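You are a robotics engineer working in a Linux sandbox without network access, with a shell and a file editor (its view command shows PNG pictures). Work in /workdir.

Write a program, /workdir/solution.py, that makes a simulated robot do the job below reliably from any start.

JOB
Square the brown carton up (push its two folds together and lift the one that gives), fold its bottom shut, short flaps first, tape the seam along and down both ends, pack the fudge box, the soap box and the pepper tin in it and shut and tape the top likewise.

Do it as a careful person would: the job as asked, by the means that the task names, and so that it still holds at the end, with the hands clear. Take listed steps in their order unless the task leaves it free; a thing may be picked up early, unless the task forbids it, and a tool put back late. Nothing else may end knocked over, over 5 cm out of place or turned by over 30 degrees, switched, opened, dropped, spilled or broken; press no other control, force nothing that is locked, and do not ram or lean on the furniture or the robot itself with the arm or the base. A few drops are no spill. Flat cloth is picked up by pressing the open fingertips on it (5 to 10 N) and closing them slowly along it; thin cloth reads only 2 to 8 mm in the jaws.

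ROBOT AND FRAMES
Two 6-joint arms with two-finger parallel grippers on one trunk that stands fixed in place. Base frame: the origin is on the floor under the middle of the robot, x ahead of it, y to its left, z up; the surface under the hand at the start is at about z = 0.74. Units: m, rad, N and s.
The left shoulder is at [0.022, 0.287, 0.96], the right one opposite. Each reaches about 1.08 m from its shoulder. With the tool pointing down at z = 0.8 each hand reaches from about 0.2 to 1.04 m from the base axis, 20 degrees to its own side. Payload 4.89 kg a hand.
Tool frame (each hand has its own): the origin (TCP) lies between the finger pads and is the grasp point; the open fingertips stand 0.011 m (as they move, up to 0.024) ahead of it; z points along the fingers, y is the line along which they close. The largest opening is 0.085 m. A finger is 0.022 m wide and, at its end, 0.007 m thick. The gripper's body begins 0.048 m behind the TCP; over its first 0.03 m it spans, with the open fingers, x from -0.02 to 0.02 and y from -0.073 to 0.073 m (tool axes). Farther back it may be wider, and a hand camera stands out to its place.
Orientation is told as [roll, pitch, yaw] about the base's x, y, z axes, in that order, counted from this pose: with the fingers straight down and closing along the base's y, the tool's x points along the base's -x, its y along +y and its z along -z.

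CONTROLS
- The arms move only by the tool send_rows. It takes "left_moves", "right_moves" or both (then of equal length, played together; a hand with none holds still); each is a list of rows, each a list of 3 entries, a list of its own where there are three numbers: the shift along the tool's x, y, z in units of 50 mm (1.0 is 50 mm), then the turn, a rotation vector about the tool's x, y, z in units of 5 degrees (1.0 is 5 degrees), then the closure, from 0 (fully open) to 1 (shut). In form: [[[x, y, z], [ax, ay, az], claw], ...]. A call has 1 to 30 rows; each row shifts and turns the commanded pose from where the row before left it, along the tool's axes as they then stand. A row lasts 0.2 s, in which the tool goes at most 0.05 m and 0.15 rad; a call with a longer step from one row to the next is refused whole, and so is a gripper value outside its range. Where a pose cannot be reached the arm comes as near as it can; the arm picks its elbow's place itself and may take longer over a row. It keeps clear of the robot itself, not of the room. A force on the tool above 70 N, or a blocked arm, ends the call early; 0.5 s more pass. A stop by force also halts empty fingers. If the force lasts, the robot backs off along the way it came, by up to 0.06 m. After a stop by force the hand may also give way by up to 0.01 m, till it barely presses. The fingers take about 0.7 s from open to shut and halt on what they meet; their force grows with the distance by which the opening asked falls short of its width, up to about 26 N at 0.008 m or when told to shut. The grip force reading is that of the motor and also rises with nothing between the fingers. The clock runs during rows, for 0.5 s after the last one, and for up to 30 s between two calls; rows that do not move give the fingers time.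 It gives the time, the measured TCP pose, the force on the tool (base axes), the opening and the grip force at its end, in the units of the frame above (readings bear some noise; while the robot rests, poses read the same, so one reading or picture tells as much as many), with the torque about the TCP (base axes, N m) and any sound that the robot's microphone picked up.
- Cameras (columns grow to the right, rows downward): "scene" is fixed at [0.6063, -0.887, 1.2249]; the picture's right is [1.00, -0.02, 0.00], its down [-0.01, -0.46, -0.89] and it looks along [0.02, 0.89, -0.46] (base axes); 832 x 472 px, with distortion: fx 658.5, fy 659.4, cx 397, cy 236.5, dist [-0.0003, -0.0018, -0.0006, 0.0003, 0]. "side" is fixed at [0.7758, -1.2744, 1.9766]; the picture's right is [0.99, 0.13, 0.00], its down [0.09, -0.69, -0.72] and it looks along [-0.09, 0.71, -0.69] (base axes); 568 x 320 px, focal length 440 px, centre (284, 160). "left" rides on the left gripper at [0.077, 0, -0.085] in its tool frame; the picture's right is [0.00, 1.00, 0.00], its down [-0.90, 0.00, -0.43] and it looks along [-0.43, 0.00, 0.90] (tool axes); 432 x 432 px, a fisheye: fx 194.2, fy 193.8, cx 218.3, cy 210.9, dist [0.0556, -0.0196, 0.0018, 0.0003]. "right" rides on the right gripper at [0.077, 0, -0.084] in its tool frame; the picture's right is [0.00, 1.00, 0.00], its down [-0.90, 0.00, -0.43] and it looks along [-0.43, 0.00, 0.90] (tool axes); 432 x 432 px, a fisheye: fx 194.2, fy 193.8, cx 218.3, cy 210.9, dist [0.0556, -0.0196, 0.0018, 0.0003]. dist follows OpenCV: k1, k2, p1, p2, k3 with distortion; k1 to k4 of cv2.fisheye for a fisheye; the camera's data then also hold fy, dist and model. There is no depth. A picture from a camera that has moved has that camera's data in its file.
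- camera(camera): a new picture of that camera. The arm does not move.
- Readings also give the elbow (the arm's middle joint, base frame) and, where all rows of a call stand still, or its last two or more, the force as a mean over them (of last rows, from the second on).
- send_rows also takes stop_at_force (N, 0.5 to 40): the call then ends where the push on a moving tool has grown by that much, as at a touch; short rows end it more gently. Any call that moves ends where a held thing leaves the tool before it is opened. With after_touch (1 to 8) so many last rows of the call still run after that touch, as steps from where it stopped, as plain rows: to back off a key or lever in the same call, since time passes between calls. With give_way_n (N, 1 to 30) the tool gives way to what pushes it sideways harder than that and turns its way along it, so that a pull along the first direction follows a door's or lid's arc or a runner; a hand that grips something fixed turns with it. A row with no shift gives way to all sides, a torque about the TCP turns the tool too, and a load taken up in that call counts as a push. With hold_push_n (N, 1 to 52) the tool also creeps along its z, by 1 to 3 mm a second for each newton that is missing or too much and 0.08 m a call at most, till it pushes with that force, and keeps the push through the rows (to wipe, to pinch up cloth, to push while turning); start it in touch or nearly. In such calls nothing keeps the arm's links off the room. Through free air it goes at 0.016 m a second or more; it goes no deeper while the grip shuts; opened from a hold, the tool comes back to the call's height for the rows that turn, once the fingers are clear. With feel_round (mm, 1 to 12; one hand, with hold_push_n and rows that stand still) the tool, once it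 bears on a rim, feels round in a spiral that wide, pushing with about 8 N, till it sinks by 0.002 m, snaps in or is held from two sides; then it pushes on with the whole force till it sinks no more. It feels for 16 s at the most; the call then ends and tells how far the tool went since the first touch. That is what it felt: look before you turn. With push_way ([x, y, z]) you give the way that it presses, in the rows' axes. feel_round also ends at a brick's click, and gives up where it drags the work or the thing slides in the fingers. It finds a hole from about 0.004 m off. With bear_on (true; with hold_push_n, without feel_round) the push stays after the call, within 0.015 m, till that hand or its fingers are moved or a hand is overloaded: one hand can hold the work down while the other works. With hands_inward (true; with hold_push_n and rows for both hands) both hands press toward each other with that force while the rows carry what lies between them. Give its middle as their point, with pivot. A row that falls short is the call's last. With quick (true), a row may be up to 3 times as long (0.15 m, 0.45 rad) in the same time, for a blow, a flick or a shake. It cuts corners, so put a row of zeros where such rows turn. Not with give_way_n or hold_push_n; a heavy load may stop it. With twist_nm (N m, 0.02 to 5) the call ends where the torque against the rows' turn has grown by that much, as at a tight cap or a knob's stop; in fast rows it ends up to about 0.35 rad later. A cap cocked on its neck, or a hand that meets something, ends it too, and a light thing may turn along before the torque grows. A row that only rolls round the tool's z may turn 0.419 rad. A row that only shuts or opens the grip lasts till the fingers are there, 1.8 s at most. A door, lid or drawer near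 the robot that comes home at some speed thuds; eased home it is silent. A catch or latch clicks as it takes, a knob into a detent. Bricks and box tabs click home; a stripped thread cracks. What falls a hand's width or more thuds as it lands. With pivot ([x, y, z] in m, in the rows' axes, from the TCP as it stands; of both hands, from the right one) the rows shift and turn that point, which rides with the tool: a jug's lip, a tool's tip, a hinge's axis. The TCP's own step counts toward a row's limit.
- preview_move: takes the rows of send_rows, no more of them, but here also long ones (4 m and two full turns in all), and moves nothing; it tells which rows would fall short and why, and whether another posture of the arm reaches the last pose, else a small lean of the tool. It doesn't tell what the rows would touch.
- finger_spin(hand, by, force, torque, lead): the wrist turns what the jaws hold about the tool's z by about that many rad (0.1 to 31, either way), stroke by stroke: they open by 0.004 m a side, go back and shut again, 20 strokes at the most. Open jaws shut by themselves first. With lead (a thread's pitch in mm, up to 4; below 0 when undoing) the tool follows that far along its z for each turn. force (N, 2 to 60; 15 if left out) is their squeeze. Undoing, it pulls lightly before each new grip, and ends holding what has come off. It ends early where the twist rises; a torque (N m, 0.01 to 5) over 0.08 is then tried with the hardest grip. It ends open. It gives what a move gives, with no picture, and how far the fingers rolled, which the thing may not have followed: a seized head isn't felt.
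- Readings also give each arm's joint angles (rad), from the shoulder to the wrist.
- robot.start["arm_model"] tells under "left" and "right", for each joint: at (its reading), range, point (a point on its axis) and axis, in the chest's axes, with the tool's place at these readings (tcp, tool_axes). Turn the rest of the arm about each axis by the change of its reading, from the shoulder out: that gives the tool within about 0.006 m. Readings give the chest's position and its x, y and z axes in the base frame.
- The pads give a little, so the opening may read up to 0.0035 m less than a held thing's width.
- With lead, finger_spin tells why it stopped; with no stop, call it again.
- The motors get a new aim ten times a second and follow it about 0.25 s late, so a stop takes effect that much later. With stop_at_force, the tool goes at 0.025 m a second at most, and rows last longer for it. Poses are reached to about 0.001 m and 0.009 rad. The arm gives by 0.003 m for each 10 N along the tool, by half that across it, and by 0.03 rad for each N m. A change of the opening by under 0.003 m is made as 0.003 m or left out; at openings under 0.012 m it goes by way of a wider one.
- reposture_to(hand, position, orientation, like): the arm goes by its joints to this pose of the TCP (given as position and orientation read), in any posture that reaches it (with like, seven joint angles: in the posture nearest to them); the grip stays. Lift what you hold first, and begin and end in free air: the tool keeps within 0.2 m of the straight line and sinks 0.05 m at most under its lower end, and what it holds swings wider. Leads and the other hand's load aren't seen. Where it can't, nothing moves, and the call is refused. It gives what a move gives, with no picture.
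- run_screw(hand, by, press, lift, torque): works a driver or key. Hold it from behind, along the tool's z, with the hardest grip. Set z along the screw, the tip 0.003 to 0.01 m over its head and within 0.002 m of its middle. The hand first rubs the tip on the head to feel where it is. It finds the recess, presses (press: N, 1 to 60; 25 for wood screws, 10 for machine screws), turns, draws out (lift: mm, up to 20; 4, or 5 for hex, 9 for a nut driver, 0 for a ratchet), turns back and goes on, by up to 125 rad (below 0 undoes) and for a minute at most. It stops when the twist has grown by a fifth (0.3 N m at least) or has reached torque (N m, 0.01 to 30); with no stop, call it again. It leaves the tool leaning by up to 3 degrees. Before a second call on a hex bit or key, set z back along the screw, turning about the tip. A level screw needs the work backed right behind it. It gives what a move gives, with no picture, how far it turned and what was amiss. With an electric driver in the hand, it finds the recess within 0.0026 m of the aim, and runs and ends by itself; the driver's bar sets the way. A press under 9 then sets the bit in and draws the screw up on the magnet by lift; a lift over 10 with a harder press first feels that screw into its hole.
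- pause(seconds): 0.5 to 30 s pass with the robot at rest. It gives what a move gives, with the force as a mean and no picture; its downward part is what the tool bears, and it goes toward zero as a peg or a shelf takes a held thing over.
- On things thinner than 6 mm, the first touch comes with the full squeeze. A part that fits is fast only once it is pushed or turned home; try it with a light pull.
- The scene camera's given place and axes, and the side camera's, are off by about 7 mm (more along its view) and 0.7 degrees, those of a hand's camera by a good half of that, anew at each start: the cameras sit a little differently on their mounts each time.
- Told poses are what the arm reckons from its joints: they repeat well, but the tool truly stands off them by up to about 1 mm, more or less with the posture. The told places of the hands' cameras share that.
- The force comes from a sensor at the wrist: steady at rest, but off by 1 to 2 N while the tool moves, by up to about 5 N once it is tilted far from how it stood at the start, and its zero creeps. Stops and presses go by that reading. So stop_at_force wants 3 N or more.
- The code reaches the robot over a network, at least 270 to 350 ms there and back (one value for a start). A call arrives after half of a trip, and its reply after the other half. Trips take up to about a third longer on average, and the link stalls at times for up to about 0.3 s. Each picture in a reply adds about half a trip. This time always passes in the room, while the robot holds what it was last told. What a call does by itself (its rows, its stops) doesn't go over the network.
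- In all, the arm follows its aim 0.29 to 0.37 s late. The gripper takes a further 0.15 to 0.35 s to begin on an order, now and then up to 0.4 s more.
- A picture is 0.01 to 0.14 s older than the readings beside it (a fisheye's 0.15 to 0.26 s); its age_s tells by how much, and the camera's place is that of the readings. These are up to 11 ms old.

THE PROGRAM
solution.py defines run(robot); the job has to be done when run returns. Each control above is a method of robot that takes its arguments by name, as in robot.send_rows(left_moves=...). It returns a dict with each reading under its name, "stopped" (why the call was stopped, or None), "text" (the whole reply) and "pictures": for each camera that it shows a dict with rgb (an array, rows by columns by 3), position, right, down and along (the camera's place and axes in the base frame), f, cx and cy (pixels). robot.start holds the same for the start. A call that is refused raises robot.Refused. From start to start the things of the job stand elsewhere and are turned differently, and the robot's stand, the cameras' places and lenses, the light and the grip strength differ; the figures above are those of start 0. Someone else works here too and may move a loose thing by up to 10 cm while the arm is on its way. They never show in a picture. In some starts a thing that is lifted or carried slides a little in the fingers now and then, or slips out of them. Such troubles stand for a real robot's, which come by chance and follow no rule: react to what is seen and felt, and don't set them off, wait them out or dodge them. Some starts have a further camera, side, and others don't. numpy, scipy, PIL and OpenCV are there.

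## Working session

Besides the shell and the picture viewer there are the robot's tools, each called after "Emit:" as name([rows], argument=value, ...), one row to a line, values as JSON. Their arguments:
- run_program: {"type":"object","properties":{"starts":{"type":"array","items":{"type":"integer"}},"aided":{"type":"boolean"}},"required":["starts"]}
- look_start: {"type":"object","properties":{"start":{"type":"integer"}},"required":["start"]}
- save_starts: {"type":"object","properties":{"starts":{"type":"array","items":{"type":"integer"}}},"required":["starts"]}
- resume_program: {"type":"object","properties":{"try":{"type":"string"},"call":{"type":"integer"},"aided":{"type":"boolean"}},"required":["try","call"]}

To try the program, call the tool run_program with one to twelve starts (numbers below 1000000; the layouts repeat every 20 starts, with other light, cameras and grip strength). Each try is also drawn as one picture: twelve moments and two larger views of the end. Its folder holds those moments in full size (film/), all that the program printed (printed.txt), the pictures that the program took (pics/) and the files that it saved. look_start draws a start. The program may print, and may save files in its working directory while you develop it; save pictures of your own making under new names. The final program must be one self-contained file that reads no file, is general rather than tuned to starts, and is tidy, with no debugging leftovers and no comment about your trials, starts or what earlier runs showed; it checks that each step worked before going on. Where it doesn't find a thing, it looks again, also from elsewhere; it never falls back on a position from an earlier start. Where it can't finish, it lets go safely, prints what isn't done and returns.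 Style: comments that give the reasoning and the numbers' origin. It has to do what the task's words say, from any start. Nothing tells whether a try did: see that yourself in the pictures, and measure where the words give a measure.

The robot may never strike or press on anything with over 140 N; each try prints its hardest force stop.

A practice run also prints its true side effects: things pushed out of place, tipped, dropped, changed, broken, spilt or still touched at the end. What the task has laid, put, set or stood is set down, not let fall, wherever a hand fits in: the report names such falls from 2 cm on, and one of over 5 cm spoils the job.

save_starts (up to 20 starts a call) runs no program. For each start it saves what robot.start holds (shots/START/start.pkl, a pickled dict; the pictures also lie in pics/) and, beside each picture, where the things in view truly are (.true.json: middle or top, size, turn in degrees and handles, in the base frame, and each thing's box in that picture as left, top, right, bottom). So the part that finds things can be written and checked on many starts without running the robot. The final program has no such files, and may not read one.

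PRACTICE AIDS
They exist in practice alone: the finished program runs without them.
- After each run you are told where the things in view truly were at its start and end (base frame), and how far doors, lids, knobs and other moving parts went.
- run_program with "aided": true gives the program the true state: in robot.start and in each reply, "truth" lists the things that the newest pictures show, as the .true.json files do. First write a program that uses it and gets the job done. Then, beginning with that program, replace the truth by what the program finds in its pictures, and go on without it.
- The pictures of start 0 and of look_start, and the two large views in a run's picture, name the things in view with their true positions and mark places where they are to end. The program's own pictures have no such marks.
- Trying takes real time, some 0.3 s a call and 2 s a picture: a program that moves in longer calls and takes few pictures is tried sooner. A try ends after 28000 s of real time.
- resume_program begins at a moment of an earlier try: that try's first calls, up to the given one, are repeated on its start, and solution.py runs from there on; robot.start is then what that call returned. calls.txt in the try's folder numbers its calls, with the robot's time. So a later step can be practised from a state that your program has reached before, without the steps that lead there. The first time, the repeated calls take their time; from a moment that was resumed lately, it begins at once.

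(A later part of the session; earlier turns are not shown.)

View /workdir/shots/0/pics/000_scene.png

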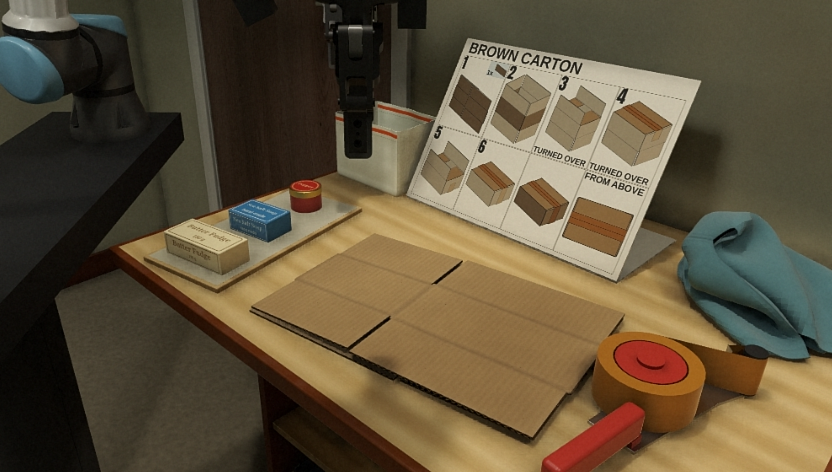

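View /workdir/v/g0.png

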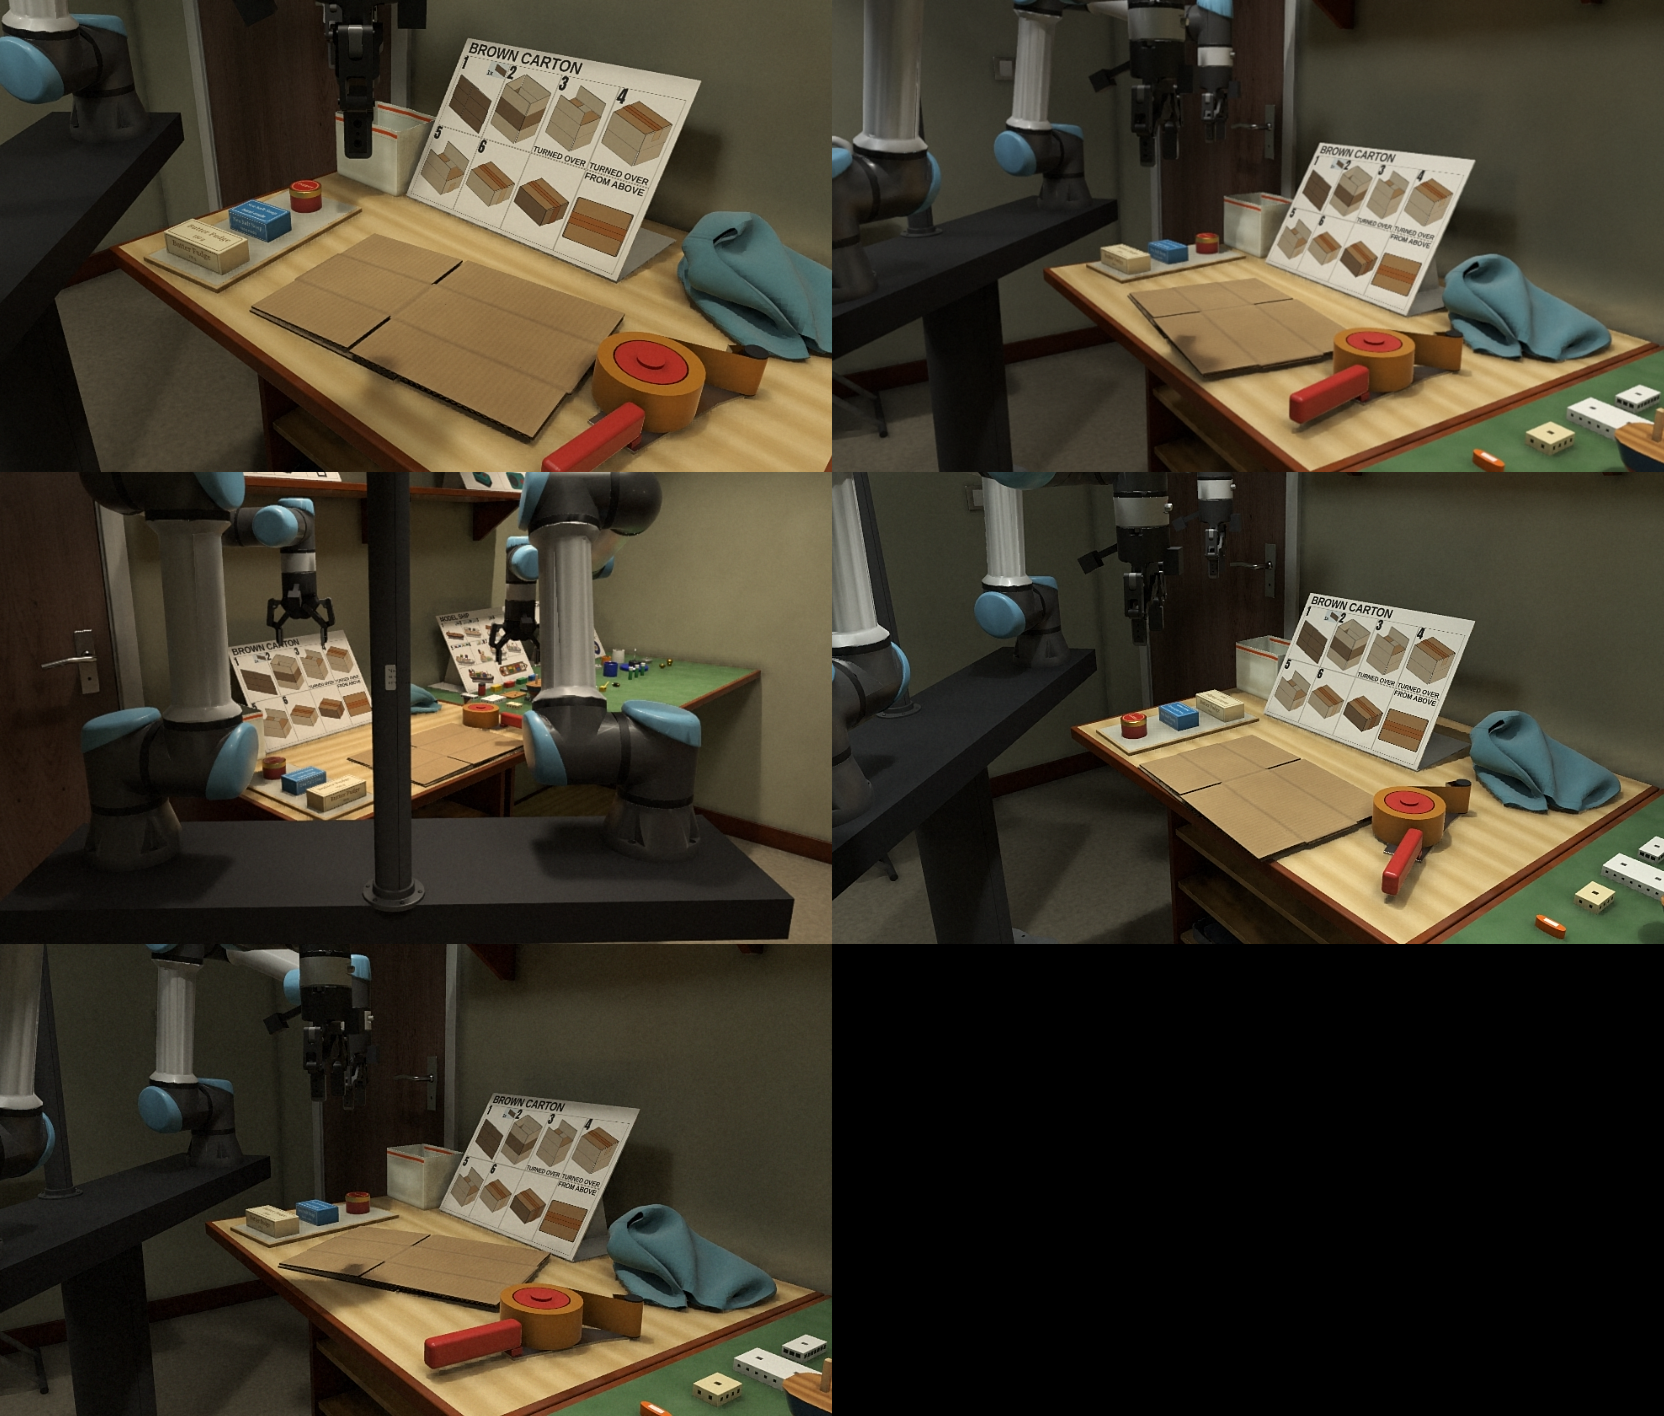

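View /workdir/v/g1.png

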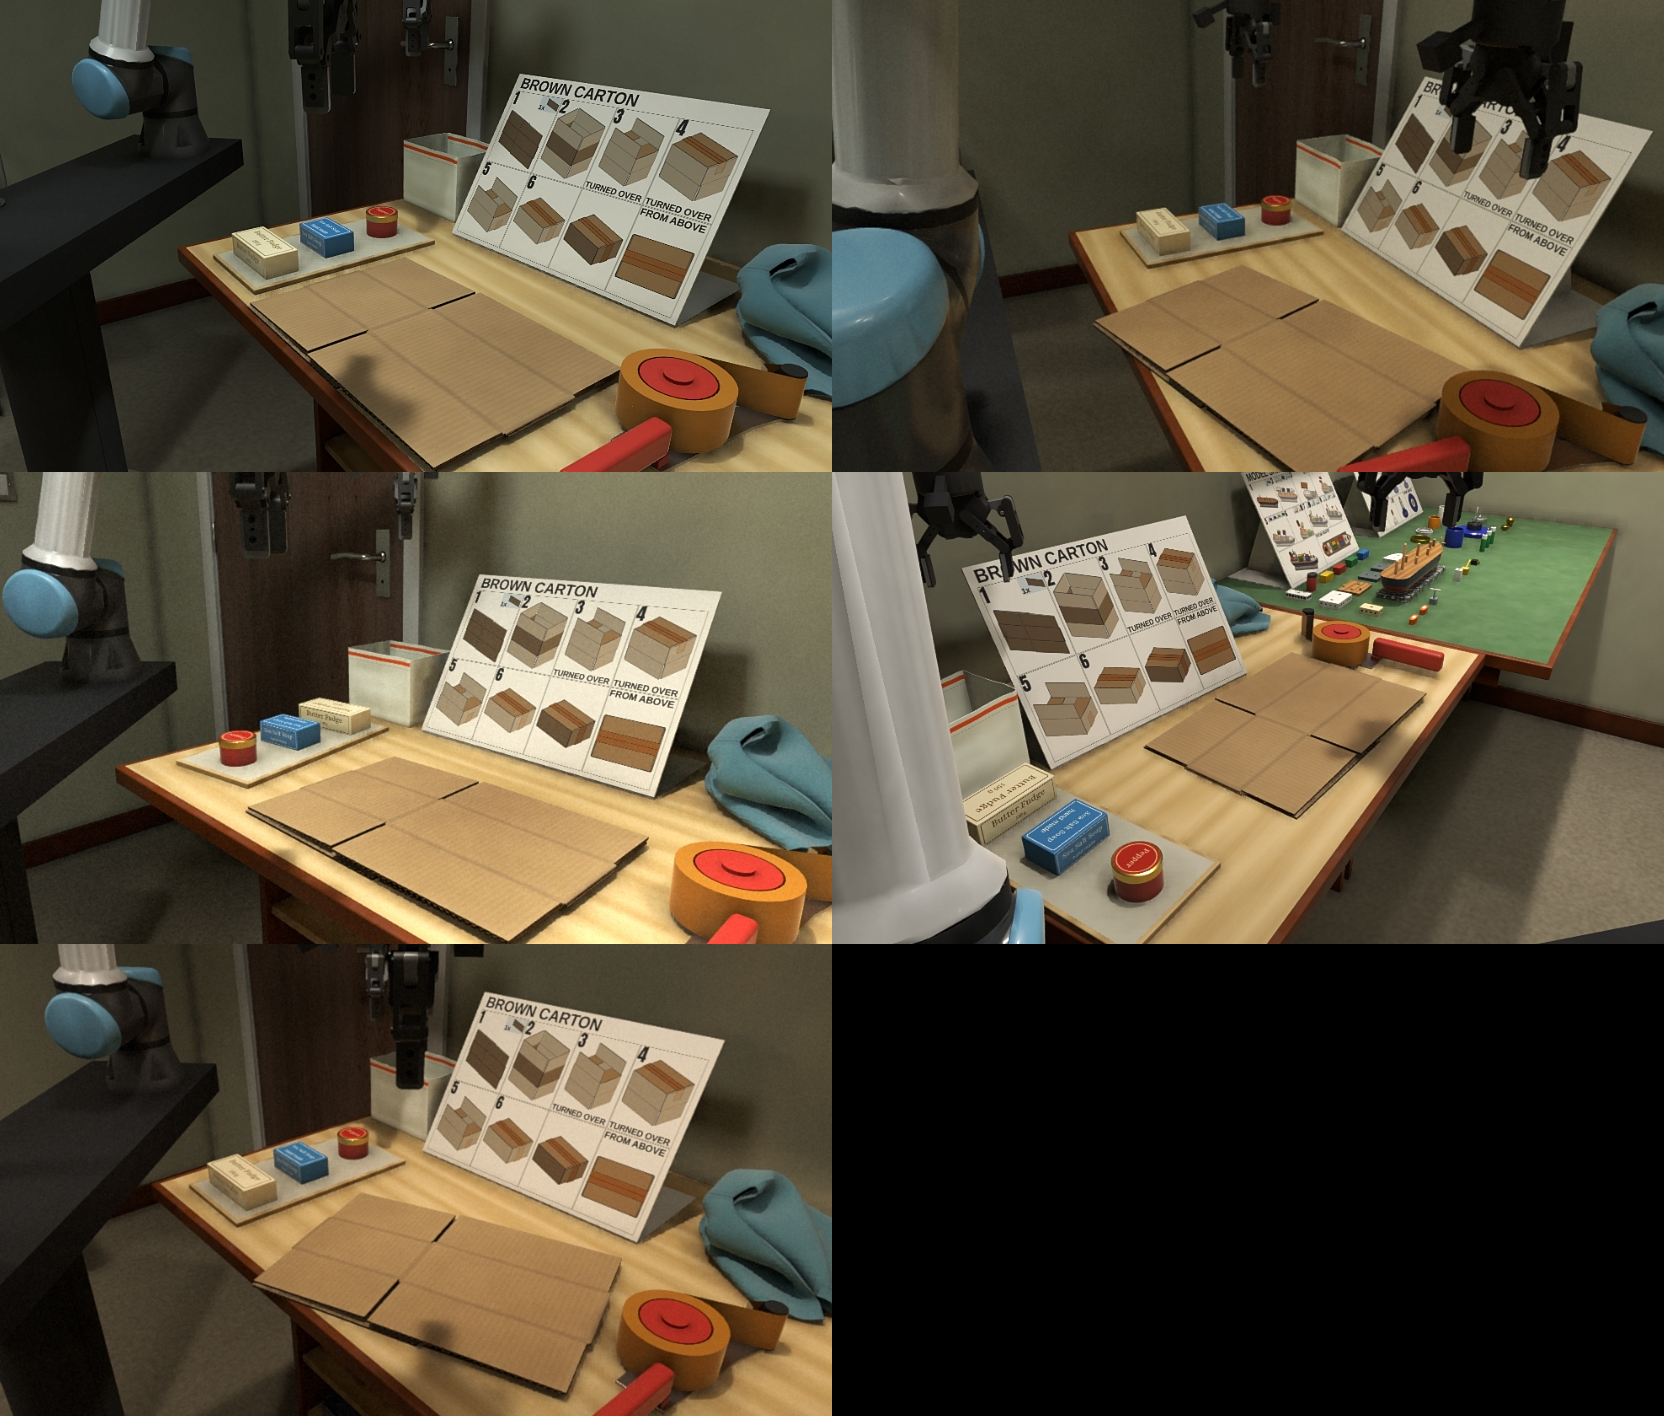

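View /workdir/v/g2.png

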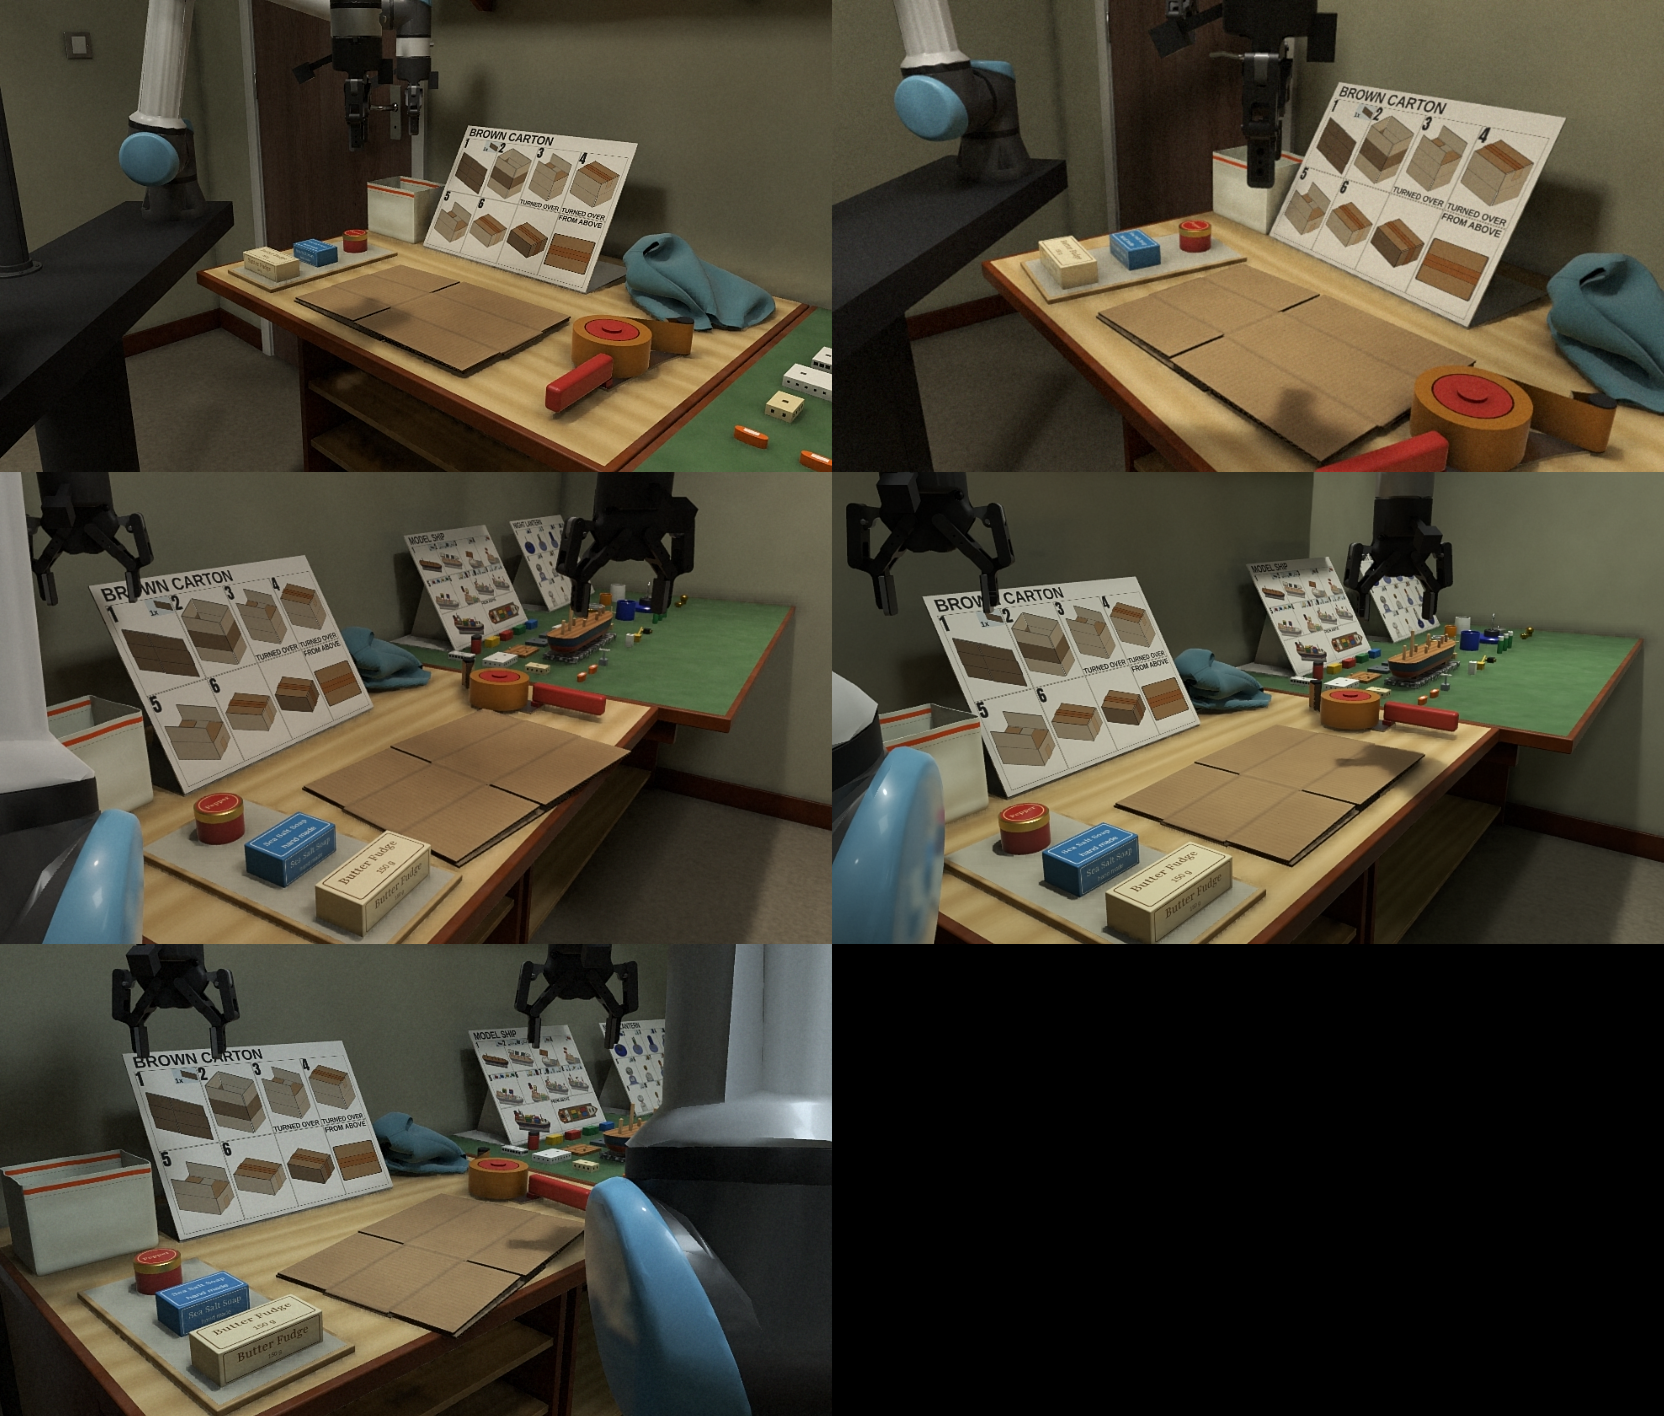

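View /workdir/v/g3.png

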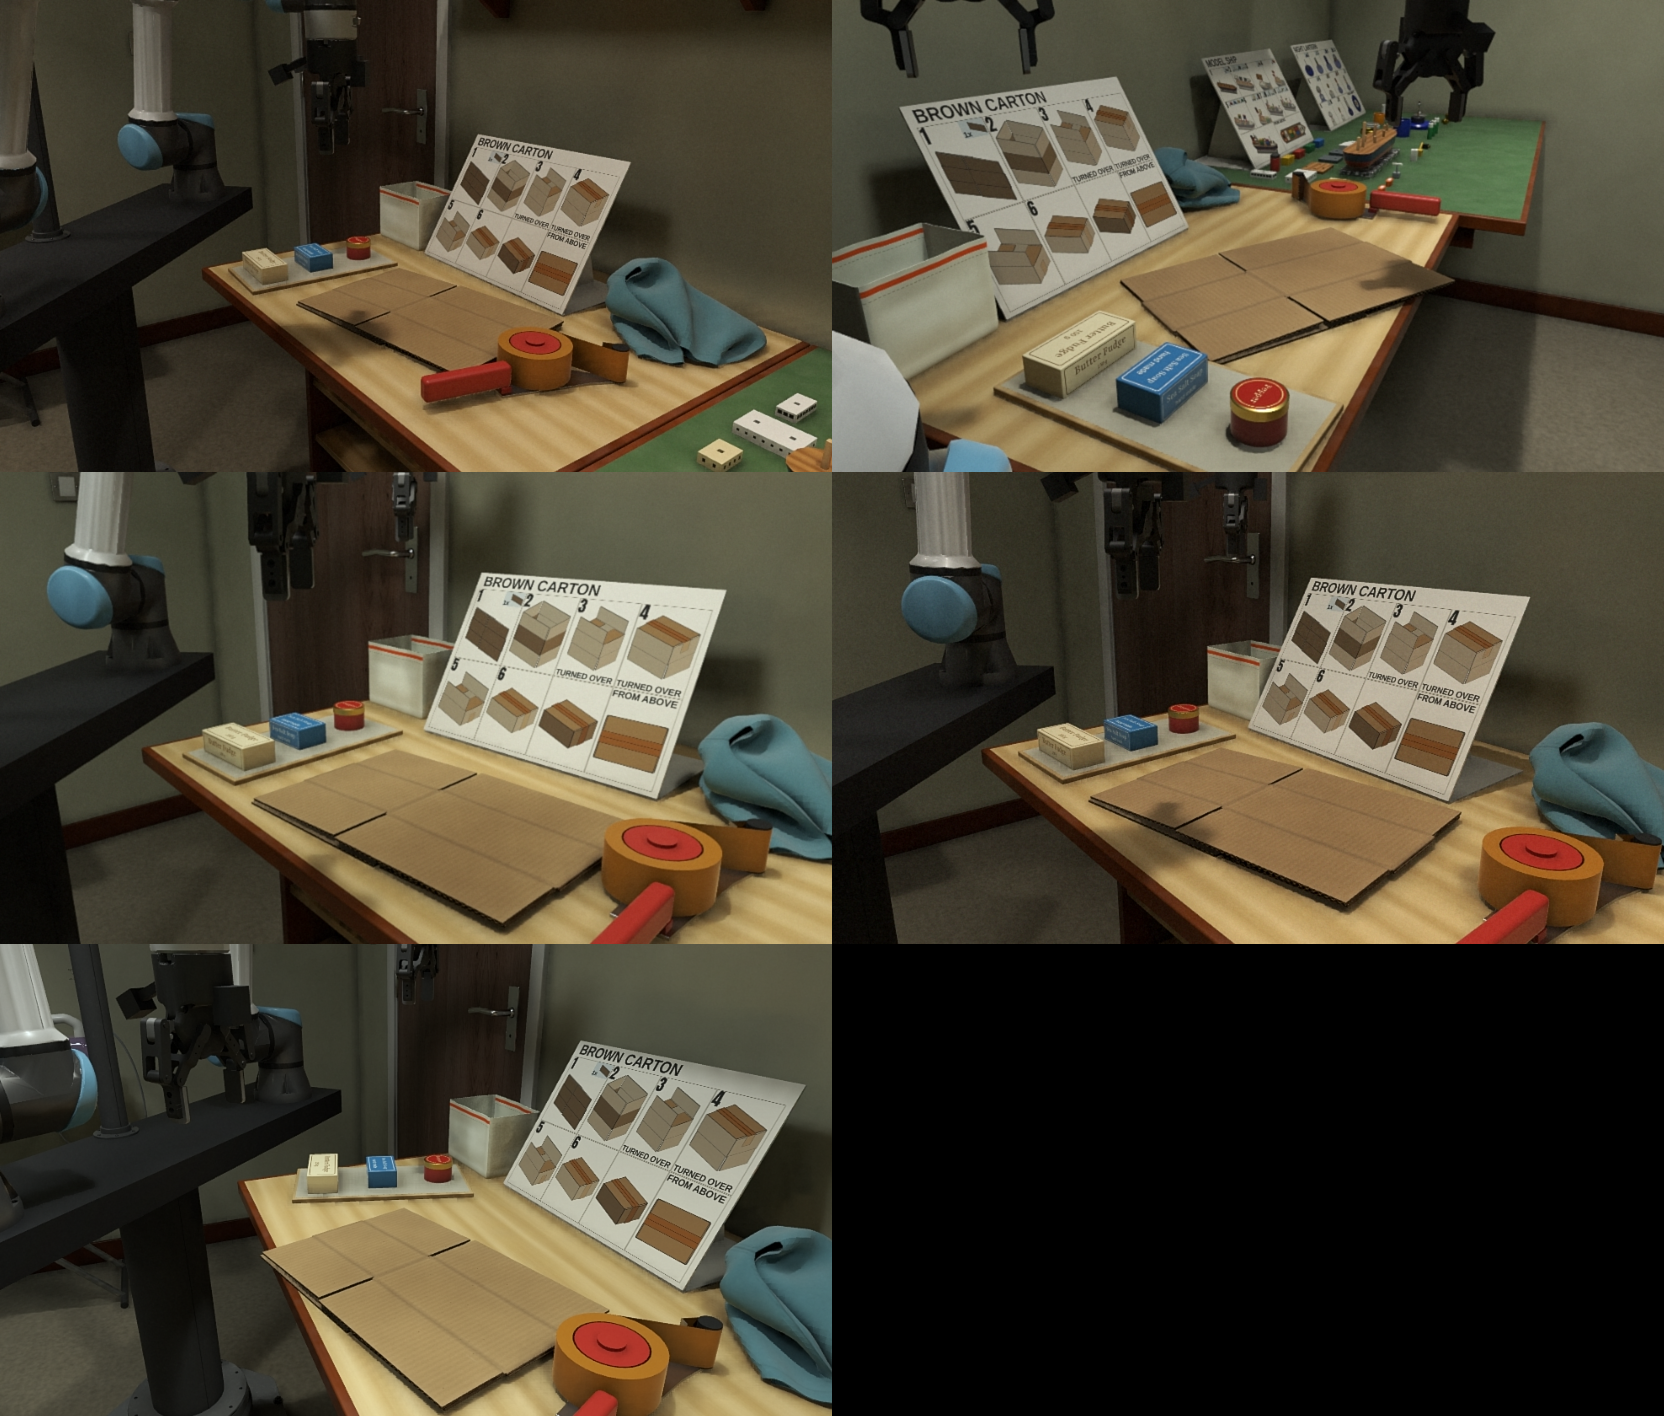

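```bash
cd /workdir; python3 -c "
import json,glob
names=set()
for s in range(20):
    T={}
    for f in glob.glob(f'shots/{s}/pics/*.true.json'):
        for t in json.load(open(f))['things']:
            T[t['name']]=t
    names|=set(T)
    print('---',s)
    for n in T:
        if 'flap' in n or 'wall' in n or 'inside' in n: continue
        t=T[n]
        print('  ',n,t.get('centre'),t.get('size'),t.get('yaw'),t.get('tilt'), t.get('corners',''))
print(names)
"
```

```text
--- 0
   brown carton [0.611, -0.115, 0.742] [0.24, 0.101, 0.004] -37.0 0 
   fudge box [0.351, -0.02, 0.767] [0.12, 0.055, 0.036] -36.0 0 
   soap box [0.415, 0.07, 0.766] [0.085, 0.054, 0.034] -36.0 0 
   pepper tin [0.479, 0.16, 0.768] [0.055, 0.055, 0.039] -36.0 0 
   open gear bag [0.619, 0.315, 0.794] None None None [[0.523, 0.332, 0.84], [0.636, 0.219, 0.74], [0.714, 0.297, 0.74], [0.601, 0.41, 0.74]]
   narrow board [0.415, 0.07, 0.744] [0.16, 0.33, 0.009] -36.0 0 
--- 1
   brown carton [0.656, -0.165, 0.742] [0.24, 0.101, 0.004] -54.0 0 
   fudge box [0.406, 0.014, 0.767] [0.12, 0.055, 0.036] -38.0 0 
   soap box [0.474, 0.1, 0.766] [0.085, 0.054, 0.034] -38.0 0 
   pepper tin [0.542, 0.186, 0.768] [0.055, 0.055, 0.039] -38.0 0 
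   open gear bag [0.654, 0.28, 0.794] None None None [[0.559, 0.297, 0.84], [0.672, 0.184, 0.74], [0.749, 0.262, 0.74], [0.636, 0.375, 0.74]]
   narrow board [0.474, 0.1, 0.744] [0.16, 0.33, 0.009] -38.0 0 
--- 2
   brown carton [0.637, -0.063, 0.742] [0.24, 0.101, 0.004] -46.0 0 
   fudge box [0.368, 0.117, 0.767] [0.12, 0.055, 0.036] -44.0 0 
   soap box [0.445, 0.196, 0.766] [0.085, 0.054, 0.034] -44.0 0 
   pepper tin [0.522, 0.275, 0.768] [0.055, 0.055, 0.039] -44.0 0 
   red tape gun [0.928, -0.293, 0.769] [0.307, 0.125, 0.058] 42.0 0 
   narrow board [0.445, 0.196, 0.744] [0.16, 0.33, 0.009] -44.0 0 
   open gear bag [0.654, 0.421, 0.794] None None None [[0.559, 0.438, 0.84], [0.672, 0.325, 0.74], [0.749, 0.403, 0.74], [0.636, 0.516, 0.74]]
--- 3
   brown carton [0.646, -0.095, 0.742] [0.24, 0.101, 0.004] -49.0 0 
   fudge box [0.581, 0.199, 0.767] [0.12, 0.055, 0.036] 133.0 0 
   soap box [0.5, 0.124, 0.766] [0.085, 0.054, 0.034] 133.0 0 
   pepper tin [0.419, 0.049, 0.768] [0.055, 0.055, 0.039] 133.0 0 
   open gear bag [0.69, 0.386, 0.794] None None None [[0.594, 0.403, 0.84], [0.707, 0.29, 0.74], [0.785, 0.368, 0.74], [0.672, 0.481, 0.74]]
   narrow board [0.5, 0.124, 0.744] [0.16, 0.33, 0.009] 133.0 0 
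   carton leaflet [0.9, 0.154, 0.873] [0.42, 0.193, 0.265] -42.0 0 
--- 4
   brown carton [0.644, -0.081, 0.742] [0.24, 0.101, 0.004] -17.0 0 
   fudge box [0.402, 0.008, 0.767] [0.12, 0.055, 0.036] -36.0 0 
   soap box [0.468, 0.097, 0.766] [0.085, 0.054, 0.034] -36.0 0 
   pepper tin [0.533, 0.185, 0.768] [0.055, 0.055, 0.039] -36.0 0 
   narrow board [0.468, 0.097, 0.744] [0.16, 0.33, 0.009] -36.0 0 
   open gear bag [0.654, 0.35, 0.794] None None None [[0.559, 0.368, 0.84], [0.672, 0.255, 0.74], [0.749, 0.332, 0.74], [0.636, 0.445, 0.74]]
--- 5
   brown carton [0.634, -0.143, 0.742] [0.24, 0.101, 0.004] -44.0 0 
   fudge box [0.432, -0.027, 0.767] [0.12, 0.055, 0.036] -45.0 0 
   soap box [0.509, 0.051, 0.766] [0.085, 0.054, 0.034] -45.0 0 
   pepper tin [0.587, 0.129, 0.768] [0.055, 0.055, 0.039] -45.0 0 
   open gear bag [0.69, 0.315, 0.794] None None None [[0.594, 0.332, 0.84], [0.707, 0.219, 0.74], [0.785, 0.297, 0.74], [0.672, 0.41, 0.74]]
   narrow board [0.509, 0.051, 0.744] [0.16, 0.33, 0.009] -45.0 0 
   carton leaflet [0.926, 0.091, 0.873] [0.42, 0.193, 0.265] -42.0 0 
--- 6
   brown carton [0.436, -0.131, 0.742] [0.24, 0.101, 0.004] -72.0 0 
   fudge box [0.44, 0.16, 0.767] [0.12, 0.055, 0.036] -88.0 0 
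   soap box [0.55, 0.163, 0.766] [0.085, 0.054, 0.034] -88.0 0 
   pepper tin [0.66, 0.167, 0.768] [0.055, 0.055, 0.039] -88.0 0 
   red tape gun [0.555, -0.462, 0.769] [0.307, 0.125, 0.058] -3.0 0 
   narrow board [0.55, 0.163, 0.744] [0.16, 0.33, 0.009] -88.0 0 
   open gear bag [0.81, 0.185, 0.794] None None None [[0.755, 0.265, 0.84], [0.755, 0.105, 0.74], [0.865, 0.105, 0.74], [0.865, 0.265, 0.74]]
   teal shorts [0.847, -0.484, 0.773] None None None [[0.761, -0.416, 0.793], [0.783, -0.602, 0.749], [0.966, -0.551, 0.751], [0.898, -0.377, 0.744]]
   carton leaflet [0.847, -0.123, 0.873] [0.42, 0.193, 0.265] -90.0 0 
--- 7
   brown carton [0.633, -0.088, 0.742] [0.24, 0.101, 0.004] -45.0 0 
   fudge box [0.539, 0.241, 0.767] [0.12, 0.055, 0.036] 144.0 0 
   soap box [0.474, 0.153, 0.766] [0.085, 0.054, 0.034] 144.0 0 
   pepper tin [0.409, 0.064, 0.768] [0.055, 0.055, 0.039] 144.0 0 
   open gear bag [0.654, 0.35, 0.794] None None None [[0.559, 0.368, 0.84], [0.672, 0.255, 0.74], [0.749, 0.332, 0.74], [0.636, 0.445, 0.74]]
   carton leaflet [0.908, 0.152, 0.873] [0.42, 0.193, 0.265] -45.0 0 
   narrow board [0.474, 0.153, 0.744] [0.16, 0.33, 0.009] 144.0 0 
--- 8
   brown carton [0.622, -0.053, 0.742] [0.24, 0.101, 0.004] -50.0 0 
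   fudge box [0.521, 0.309, 0.767] [0.12, 0.055, 0.036] 134.0 0 
   soap box [0.442, 0.233, 0.766] [0.085, 0.054, 0.034] 134.0 0 
   pepper tin [0.363, 0.156, 0.768] [0.055, 0.055, 0.039] 134.0 0 
   open gear bag [0.619, 0.386, 0.794] None None None [[0.523, 0.403, 0.84], [0.636, 0.29, 0.74], [0.714, 0.368, 0.74], [0.601, 0.481, 0.74]]
   carton leaflet [0.816, 0.142, 0.873] [0.42, 0.193, 0.265] -55.0 0 
   narrow board [0.442, 0.233, 0.744] [0.16, 0.33, 0.009] 134.0 0 
--- 9
   brown carton [0.586, -0.091, 0.742] [0.24, 0.101, 0.004] -25.0 0 
   fudge box [0.349, 0.066, 0.767] [0.12, 0.055, 0.036] -46.0 0 
   soap box [0.428, 0.142, 0.766] [0.085, 0.054, 0.034] -46.0 0 
   pepper tin [0.507, 0.218, 0.768] [0.055, 0.055, 0.039] -46.0 0 
   open gear bag [0.619, 0.386, 0.794] None None None [[0.523, 0.403, 0.84], [0.636, 0.29, 0.74], [0.714, 0.368, 0.74], [0.601, 0.481, 0.74]]
   narrow board [0.428, 0.142, 0.744] [0.16, 0.33, 0.009] -46.0 0 
   carton leaflet [0.849, 0.177, 0.873] [0.42, 0.193, 0.265] -43.0 0 
--- 10
   brown carton [0.598, 0.018, 0.742] [0.24, 0.101, 0.004] -45.0 0 
   fudge box [0.35, 0.138, 0.767] [0.12, 0.055, 0.036] -45.0 0 
   soap box [0.428, 0.216, 0.766] [0.085, 0.054, 0.034] -45.0 0 
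   pepper tin [0.506, 0.293, 0.768] [0.055, 0.055, 0.039] -45.0 0 
   open gear bag [0.619, 0.456, 0.794] None None None [[0.523, 0.474, 0.84], [0.636, 0.361, 0.74], [0.714, 0.438, 0.74], [0.601, 0.552, 0.74]]
   carton leaflet [0.873, 0.258, 0.873] [0.42, 0.193, 0.265] -45.0 0 
   narrow board [0.428, 0.216, 0.744] [0.16, 0.33, 0.009] -45.0 0 
--- 11
   brown carton [0.612, -0.04, 0.742] [0.24, 0.101, 0.004] -41.0 0 
   fudge box [0.35, 0.058, 0.767] [0.12, 0.055, 0.036] -52.0 0 
   soap box [0.437, 0.125, 0.766] [0.085, 0.054, 0.034] -52.0 0 
   pepper tin [0.524, 0.193, 0.768] [0.055, 0.055, 0.039] -52.0 0 
   red tape gun [0.854, -0.293, 0.769] [0.307, 0.125, 0.058] 33.0 0 
   open gear bag [0.619, 0.386, 0.794] None None None [[0.523, 0.403, 0.84], [0.636, 0.29, 0.74], [0.714, 0.368, 0.74], [0.601, 0.481, 0.74]]
   narrow board [0.437, 0.125, 0.744] [0.16, 0.33, 0.009] -52.0 0 
--- 12
   brown carton [0.624, -0.042, 0.742] [0.24, 0.101, 0.004] -55.0 0 
   fudge box [0.403, 0.072, 0.767] [0.12, 0.055, 0.036] -44.0 0 
   soap box [0.479, 0.151, 0.766] [0.085, 0.054, 0.034] -44.0 0 
   pepper tin [0.556, 0.231, 0.768] [0.055, 0.055, 0.039] -44.0 0 
   open gear bag [0.654, 0.421, 0.794] None None None [[0.559, 0.438, 0.84], [0.672, 0.325, 0.74], [0.749, 0.403, 0.74], [0.636, 0.516, 0.74]]
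   carton leaflet [0.891, 0.203, 0.873] [0.42, 0.193, 0.265] -45.0 0 
--- 13
   brown carton [0.633, -0.018, 0.742] [0.24, 0.101, 0.004] -45.0 0 
   fudge box [0.385, 0.103, 0.767] [0.12, 0.055, 0.036] -45.0 0 
   soap box [0.463, 0.18, 0.766] [0.085, 0.054, 0.034] -45.0 0 
   pepper tin [0.541, 0.258, 0.768] [0.055, 0.055, 0.039] -45.0 0 
   open gear bag [0.654, 0.421, 0.794] None None None [[0.559, 0.438, 0.84], [0.672, 0.325, 0.74], [0.749, 0.403, 0.74], [0.636, 0.516, 0.74]]
   narrow board [0.463, 0.18, 0.744] [0.16, 0.33, 0.009] -45.0 0 
   red tape gun [0.936, -0.301, 0.769] [0.307, 0.125, 0.058] 45.0 0 
--- 14
   brown carton [0.598, -0.119, 0.742] [0.24, 0.101, 0.004] -33.0 0 
   fudge box [0.374, 0.03, 0.767] [0.12, 0.055, 0.036] -43.0 0 
   soap box [0.449, 0.111, 0.766] [0.085, 0.054, 0.034] -43.0 0 
   pepper tin [0.524, 0.192, 0.768] [0.055, 0.055, 0.039] -43.0 0 
   open gear bag [0.654, 0.35, 0.794] None None None [[0.559, 0.368, 0.84], [0.672, 0.255, 0.74], [0.749, 0.332, 0.74], [0.636, 0.445, 0.74]]
   narrow board [0.449, 0.111, 0.744] [0.16, 0.33, 0.009] -43.0 0 
   carton leaflet [0.9, 0.144, 0.873] [0.42, 0.193, 0.265] -45.0 0 
--- 15
   brown carton [0.702, -0.094, 0.742] [0.24, 0.101, 0.004] -36.0 0 
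   fudge box [0.417, -0.01, 0.767] [0.12, 0.055, 0.036] -49.0 0 
   soap box [0.5, 0.063, 0.766] [0.085, 0.054, 0.034] -49.0 0 
   pepper tin [0.583, 0.135, 0.768] [0.055, 0.055, 0.039] -49.0 0 
   narrow board [0.5, 0.063, 0.744] [0.16, 0.33, 0.009] -49.0 0 
   open gear bag [0.69, 0.315, 0.794] None None None [[0.594, 0.332, 0.84], [0.707, 0.219, 0.74], [0.785, 0.297, 0.74], [0.672, 0.41, 0.74]]
--- 16
   brown carton [0.66, -0.06, 0.742] [0.24, 0.101, 0.004] -77.0 0 
   fudge box [0.536, 0.16, 0.767] [0.12, 0.055, 0.036] 131.0 0 
   soap box [0.453, 0.088, 0.766] [0.085, 0.054, 0.034] 131.0 0 
   pepper tin [0.371, 0.015, 0.768] [0.055, 0.055, 0.039] 131.0 0 
   open gear bag [0.654, 0.35, 0.794] None None None [[0.559, 0.368, 0.84], [0.672, 0.255, 0.74], [0.749, 0.332, 0.74], [0.636, 0.445, 0.74]]
   narrow board [0.453, 0.088, 0.744] [0.16, 0.33, 0.009] 131.0 0 
--- 17
   brown carton [0.647, -0.104, 0.742] [0.24, 0.101, 0.004] -39.0 0 
   fudge box [0.404, 0.011, 0.767] [0.12, 0.055, 0.036] -41.0 0 
   soap box [0.476, 0.095, 0.766] [0.085, 0.054, 0.034] -41.0 0 
   pepper tin [0.548, 0.178, 0.768] [0.055, 0.055, 0.039] -41.0 0 
   open gear bag [0.654, 0.35, 0.794] None None None [[0.559, 0.368, 0.84], [0.672, 0.255, 0.74], [0.749, 0.332, 0.74], [0.636, 0.445, 0.74]]
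   carton leaflet [0.901, 0.126, 0.873] [0.42, 0.193, 0.265] -40.0 0 
   narrow board [0.476, 0.095, 0.744] [0.16, 0.33, 0.009] -41.0 0 
--- 18
   brown carton [0.611, 0.03, 0.742] [0.24, 0.101, 0.004] -34.0 0 
   fudge box [0.359, 0.129, 0.767] [0.12, 0.055, 0.036] -43.0 0 
   soap box [0.433, 0.21, 0.766] [0.085, 0.054, 0.034] -43.0 0 
   pepper tin [0.508, 0.291, 0.768] [0.055, 0.055, 0.039] -43.0 0 
   open gear bag [0.619, 0.456, 0.794] None None None [[0.523, 0.474, 0.84], [0.636, 0.361, 0.74], [0.714, 0.438, 0.74], [0.601, 0.552, 0.74]]
   carton leaflet [0.836, 0.249, 0.873] [0.42, 0.193, 0.265] -44.0 0 
   narrow board [0.433, 0.21, 0.744] [0.16, 0.33, 0.009] -43.0 0 
--- 19
   fudge box [0.392, 0.031, 0.767] [0.12, 0.055, 0.036] -63.0 0 
   soap box [0.49, 0.081, 0.766] [0.085, 0.054, 0.034] -63.0 0 
   pepper tin [0.588, 0.132, 0.768] [0.055, 0.055, 0.039] -63.0 0 
   open gear bag [0.654, 0.28, 0.794] None None None [[0.559, 0.297, 0.84], [0.672, 0.184, 0.74], [0.749, 0.262, 0.74], [0.636, 0.375, 0.74]]
   narrow board [0.49, 0.081, 0.744] [0.16, 0.33, 0.009] -63.0 0 
{'brown carton right wall', 'brown carton front top flap', 'brown carton back top flap', 'red tape gun', 'fudge box', 'pepper tin', 'brown carton left top flap', 'brown carton back wall', 'brown carton', 'brown carton right bottom flap', 'teal shorts', 'narrow board', 'carton leaflet', 'soap box', 'brown carton back bottom flap', 'brown carton inside', 'brown carton front bottom flap', 'brown carton right top flap', 'brown carton left bottom flap', 'brown carton left wall', 'open gear bag'}
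```

```bash
cd /workdir; grep -h -o '{"name": "red tape gun"[^}]*}' shots/*/pics/*.true.json | sort | uniq | head -5; python3 -c "
import json,glob
for s in [13]:
    T={}
    for f in glob.glob(f'shots/{s}/pics/*.true.json'):
        for t in json.load(open(f))['things']:
            T[t['name']]=t
    for n,t in T.items(): print(t)
from PIL import Image
im=Image.open('shots/5/pics/000_scene.png').crop((440,60,790,330)).resize((1400,1080),Image.LANCZOS); im.save('v/a.png')
"
cat > lib.py <<'E'
import numpy as np
from scipy.spatial.transform import Rotation as Rot
R0=np.diag([-1.,1.,-1.])
def rpy2R(o): return Rot.from_euler('xyz',o).as_matrix()@R0
def pose(r,h): return np.array(r[h+'_position'],float), rpy2R(r[h+'_orientation'])
def rows_to(p,R,p1,R1,claw,step=0.04,ang=0.13):
    rv=Rot.from_matrix(R.T@R1).as_rotvec()
    n=int(max(1,np.ceil(np.linalg.norm(p1-p)/step),np.ceil(np.linalg.norm(rv)/ang)))
    out=[];Rc=R.copy()
    for i in range(n):
        d=Rc.T@(p1-p)/n
        out.append([(d/0.05).tolist(),(np.degrees(rv/n)/5).tolist(),claw])
        Rc=Rc@Rot.from_rotvec(rv/n).as_matrix()
    return out
E
cat > solution.py <<'E'
import os,sys,time
import numpy as np
print(os.getcwd(), os.listdir('.'), os.path.exists('/workdir/lib.py'))
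E
cat lib.py >> solution.py
cat >> solution.py <<'E'
def look_R(cam,target,up):
    # tool pose whose camera is at cam and looks at target
    a=np.array(target,float)-cam;a/=np.linalg.norm(a)
    d=-np.array(up,float);d-=a*(d@a);d/=np.linalg.norm(d);r=np.cross(d,a)
    C=np.array([[0,1,0],[-.903,0,-.43],[-.43,0,.903]]).T
    R=np.c_[r,d,a]@C.T
    R=Rot.from_matrix(R).as_matrix()
    return cam-R@np.array([.077,0,-.085]),R
def run(robot):
    print([a for a in dir(robot) if not a.startswith('_')])
    r=robot.start
    print(r.get('truth'))
    g=np.array([0.936,-0.301,0.769]); u=np.array([.707,.707,0]); v=np.array([-.707,.707,0]); z=np.array([0,0,1.])
    def go(h,p1,R1):
        nonlocal r
        p,R=pose(r,h)
        rows=rows_to(p,R,p1,R1,1.0)
        for i in range(0,len(rows),30):
            t=time.time()
            r=robot.send_rows(**{h+'_moves':rows[i:i+30]})
            print(time.time()-t,list(r.get('pictures',{})),r['stopped'],p1,r[h+'_position'])
    first=True
    for cam,t,up in [(g+z*.22,g,-u),(g+.1*u+z*.17,g+.1*u,-u),(g+.1*u+z*.15+.12*v,g+.1*u,z),(g+.1*u+z*.15-.12*v,g+.1*u,z),(g-.08*u+z*.17,g-.08*u,-u)]:
        if up is z: up=-u
        p1,R1=look_R(cam,t,up)
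        print(p1)
        go('right',p1,R1)
        if first: print(r['text'], r.keys()); first=False
        c=robot.camera(camera='right')
    print(c['text'],c.keys())
E
```

```text
{"name": "red tape gun", "centre": [0.555, -0.462, 0.769], "size": [0.307, 0.125, 0.058], "yaw": -3.0, "tilt": 0, "foot_top_z": [0.74, 0.798], "handles": [[0.461, -0.474, 0.769]], "box": [-12, 156, 2, 212]}
{"name": "red tape gun", "centre": [0.555, -0.462, 0.769], "size": [0.307, 0.125, 0.058], "yaw": -3.0, "tilt": 0, "foot_top_z": [0.74, 0.798], "handles": [[0.461, -0.474, 0.769]], "box": [136, 46, 208, 221]}
{"name": "red tape gun", "centre": [0.555, -0.462, 0.769], "size": [0.307, 0.125, 0.058], "yaw": -3.0, "tilt": 0, "foot_top_z": [0.74, 0.798], "handles": [[0.461, -0.474, 0.769]], "box": [249, 84, 335, 120]}
{"name": "red tape gun", "centre": [0.555, -0.462, 0.769], "size": [0.307, 0.125, 0.058], "yaw": -3.0, "tilt": 0, "foot_top_z": [0.74, 0.798], "handles": [[0.461, -0.474, 0.769]], "box": [503, 370, 815, 486]}
{"name": "red tape gun", "centre": [0.854, -0.293, 0.769], "size": [0.307, 0.125, 0.058], "yaw": 33.0, "tilt": 0, "foot_top_z": [0.74, 0.798], "handles": [[0.785, -0.358, 0.769]], "box": [156, 194, 251, 304]}
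{'name': 'brown carton', 'centre': [0.633, -0.018, 0.742], 'size': [0.24, 0.101, 0.004], 'yaw': -45.0, 'tilt': 0, 'foot_top_z': [0.74, 0.743], 'box': [85, 162, 121, 197]}
{'name': 'fudge box', 'centre': [0.385, 0.103, 0.767], 'size': [0.12, 0.055, 0.036], 'yaw': -45.0, 'tilt': 0, 'foot_top_z': [0.749, 0.785], 'box': [68, 57, 139, 139]}
{'name': 'brown carton inside', 'top': [0.601, -0.049, 0.828], 'size': [0.228, 0.158], 'yaw': -45.0}
{'name': 'soap box', 'centre': [0.463, 0.18, 0.766], 'size': [0.085, 0.054, 0.034], 'yaw': -45.0, 'tilt': 0, 'foot_top_z': [0.749, 0.783], 'box': [113, 105, 171, 166]}
{'name': 'pepper tin', 'centre': [0.541, 0.258, 0.768], 'size': [0.055, 0.055, 0.039], 'yaw': -45.0, 'tilt': 0, 'foot_top_z': [0.749, 0.788], 'box': [168, 159, 201, 194]}
{'name': 'brown carton back bottom flap', 'centre': [0.687, -0.204, 0.752], 'handles': [[0.69, -0.256, 0.752]], 'moves': 'turns', 'axis': [0.71, -0.71, 0.0], 'pivot': [0.717, -0.174, 0.752], 'now': 0.0, 'shut_open': [90.0, 0.0], 'box': [27, 195, 63, 263]}
{'name': 'brown carton right bottom flap', 'centre': [0.714, -0.226, 0.745], 'handles': [[0.67, -0.232, 0.744]], 'moves': 'turns', 'axis': [-0.71, 0.71, -0.03], 'pivot': [0.745, -0.196, 0.745], 'now': -0.0, 'shut_open': [90.0, 0.0]}
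{'name': 'brown carton back wall', 'centre': [0.753, -0.138, 0.752], 'moves': 'turns', 'axis': [-0.71, -0.71, 0.0], 'pivot': [0.838, -0.223, 0.75], 'now': 178.0, 'shut_open': [90.0, 0.0], 'box': [42, 216, 94, 285]}
{'name': 'open gear bag', 'centre': [0.654, 0.421, 0.794], 'corners': [[0.559, 0.438, 0.84], [0.672, 0.325, 0.74], [0.749, 0.403, 0.74], [0.636, 0.516, 0.74]], 'top_z': 0.865, 'box': [221, 181, 333, 297]}
{'name': 'brown carton back top flap', 'centre': [0.819, -0.071, 0.752], 'handles': [[0.844, -0.047, 0.752]], 'moves': 'turns', 'axis': [-0.71, 0.71, 0.0], 'pivot': [0.789, -0.102, 0.752], 'now': 0.0, 'shut_open': [90.0, 0.0], 'box': [64, 239, 117, 294]}
{'name': 'brown carton front bottom flap', 'centre': [0.567, -0.084, 0.742], 'handles': [[0.514, -0.081, 0.742]], 'moves': 'turns', 'axis': [-0.71, 0.71, 0.0], 'pivot': [0.597, -0.053, 0.742], 'now': 0.0, 'shut_open': [90.0, 0.0], 'box': [41, 138, 89, 216]}
{'name': 'narrow board', 'centre': [0.463, 0.18, 0.744], 'size': [0.16, 0.33, 0.009], 'yaw': -45.0, 'tilt': 0, 'foot_top_z': [0.74, 0.749], 'box': [61, 41, 237, 217]}
{'name': 'brown carton left bottom flap', 'centre': [0.544, -0.056, 0.749], 'handles': [[0.539, -0.1, 0.75]], 'moves': 'turns', 'axis': [0.71, -0.71, 0.03], 'pivot': [0.575, -0.026, 0.749], 'now': 0.0, 'shut_open': [90.0, 0.0], 'box': [40, 139, 89, 216]}
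{'name': 'red tape gun', 'centre': [0.936, -0.301, 0.769], 'size': [0.307, 0.125, 0.058], 'yaw': 45.0, 'tilt': 0, 'foot_top_z': [0.74, 0.798], 'handles': [[0.882, -0.379, 0.769]], 'box': [19, 262, 65, 305]}
{'name': 'brown carton left wall', 'centre': [0.608, 0.007, 0.749], 'moves': 'turns', 'axis': [-0.71, -0.71, 0.0], 'pivot': [0.668, -0.053, 0.75], 'now': 2.0, 'shut_open': [90.0, 0.0], 'box': [62, 163, 119, 242]}
{'name': 'brown carton front top flap', 'centre': [0.699, 0.049, 0.742], 'handles': [[0.724, 0.073, 0.742]], 'moves': 'turns', 'axis': [0.71, -0.71, 0.0], 'pivot': [0.669, 0.018, 0.742], 'now': 0.0, 'shut_open': [90.0, 0.0], 'box': [89, 195, 150, 262]}
```

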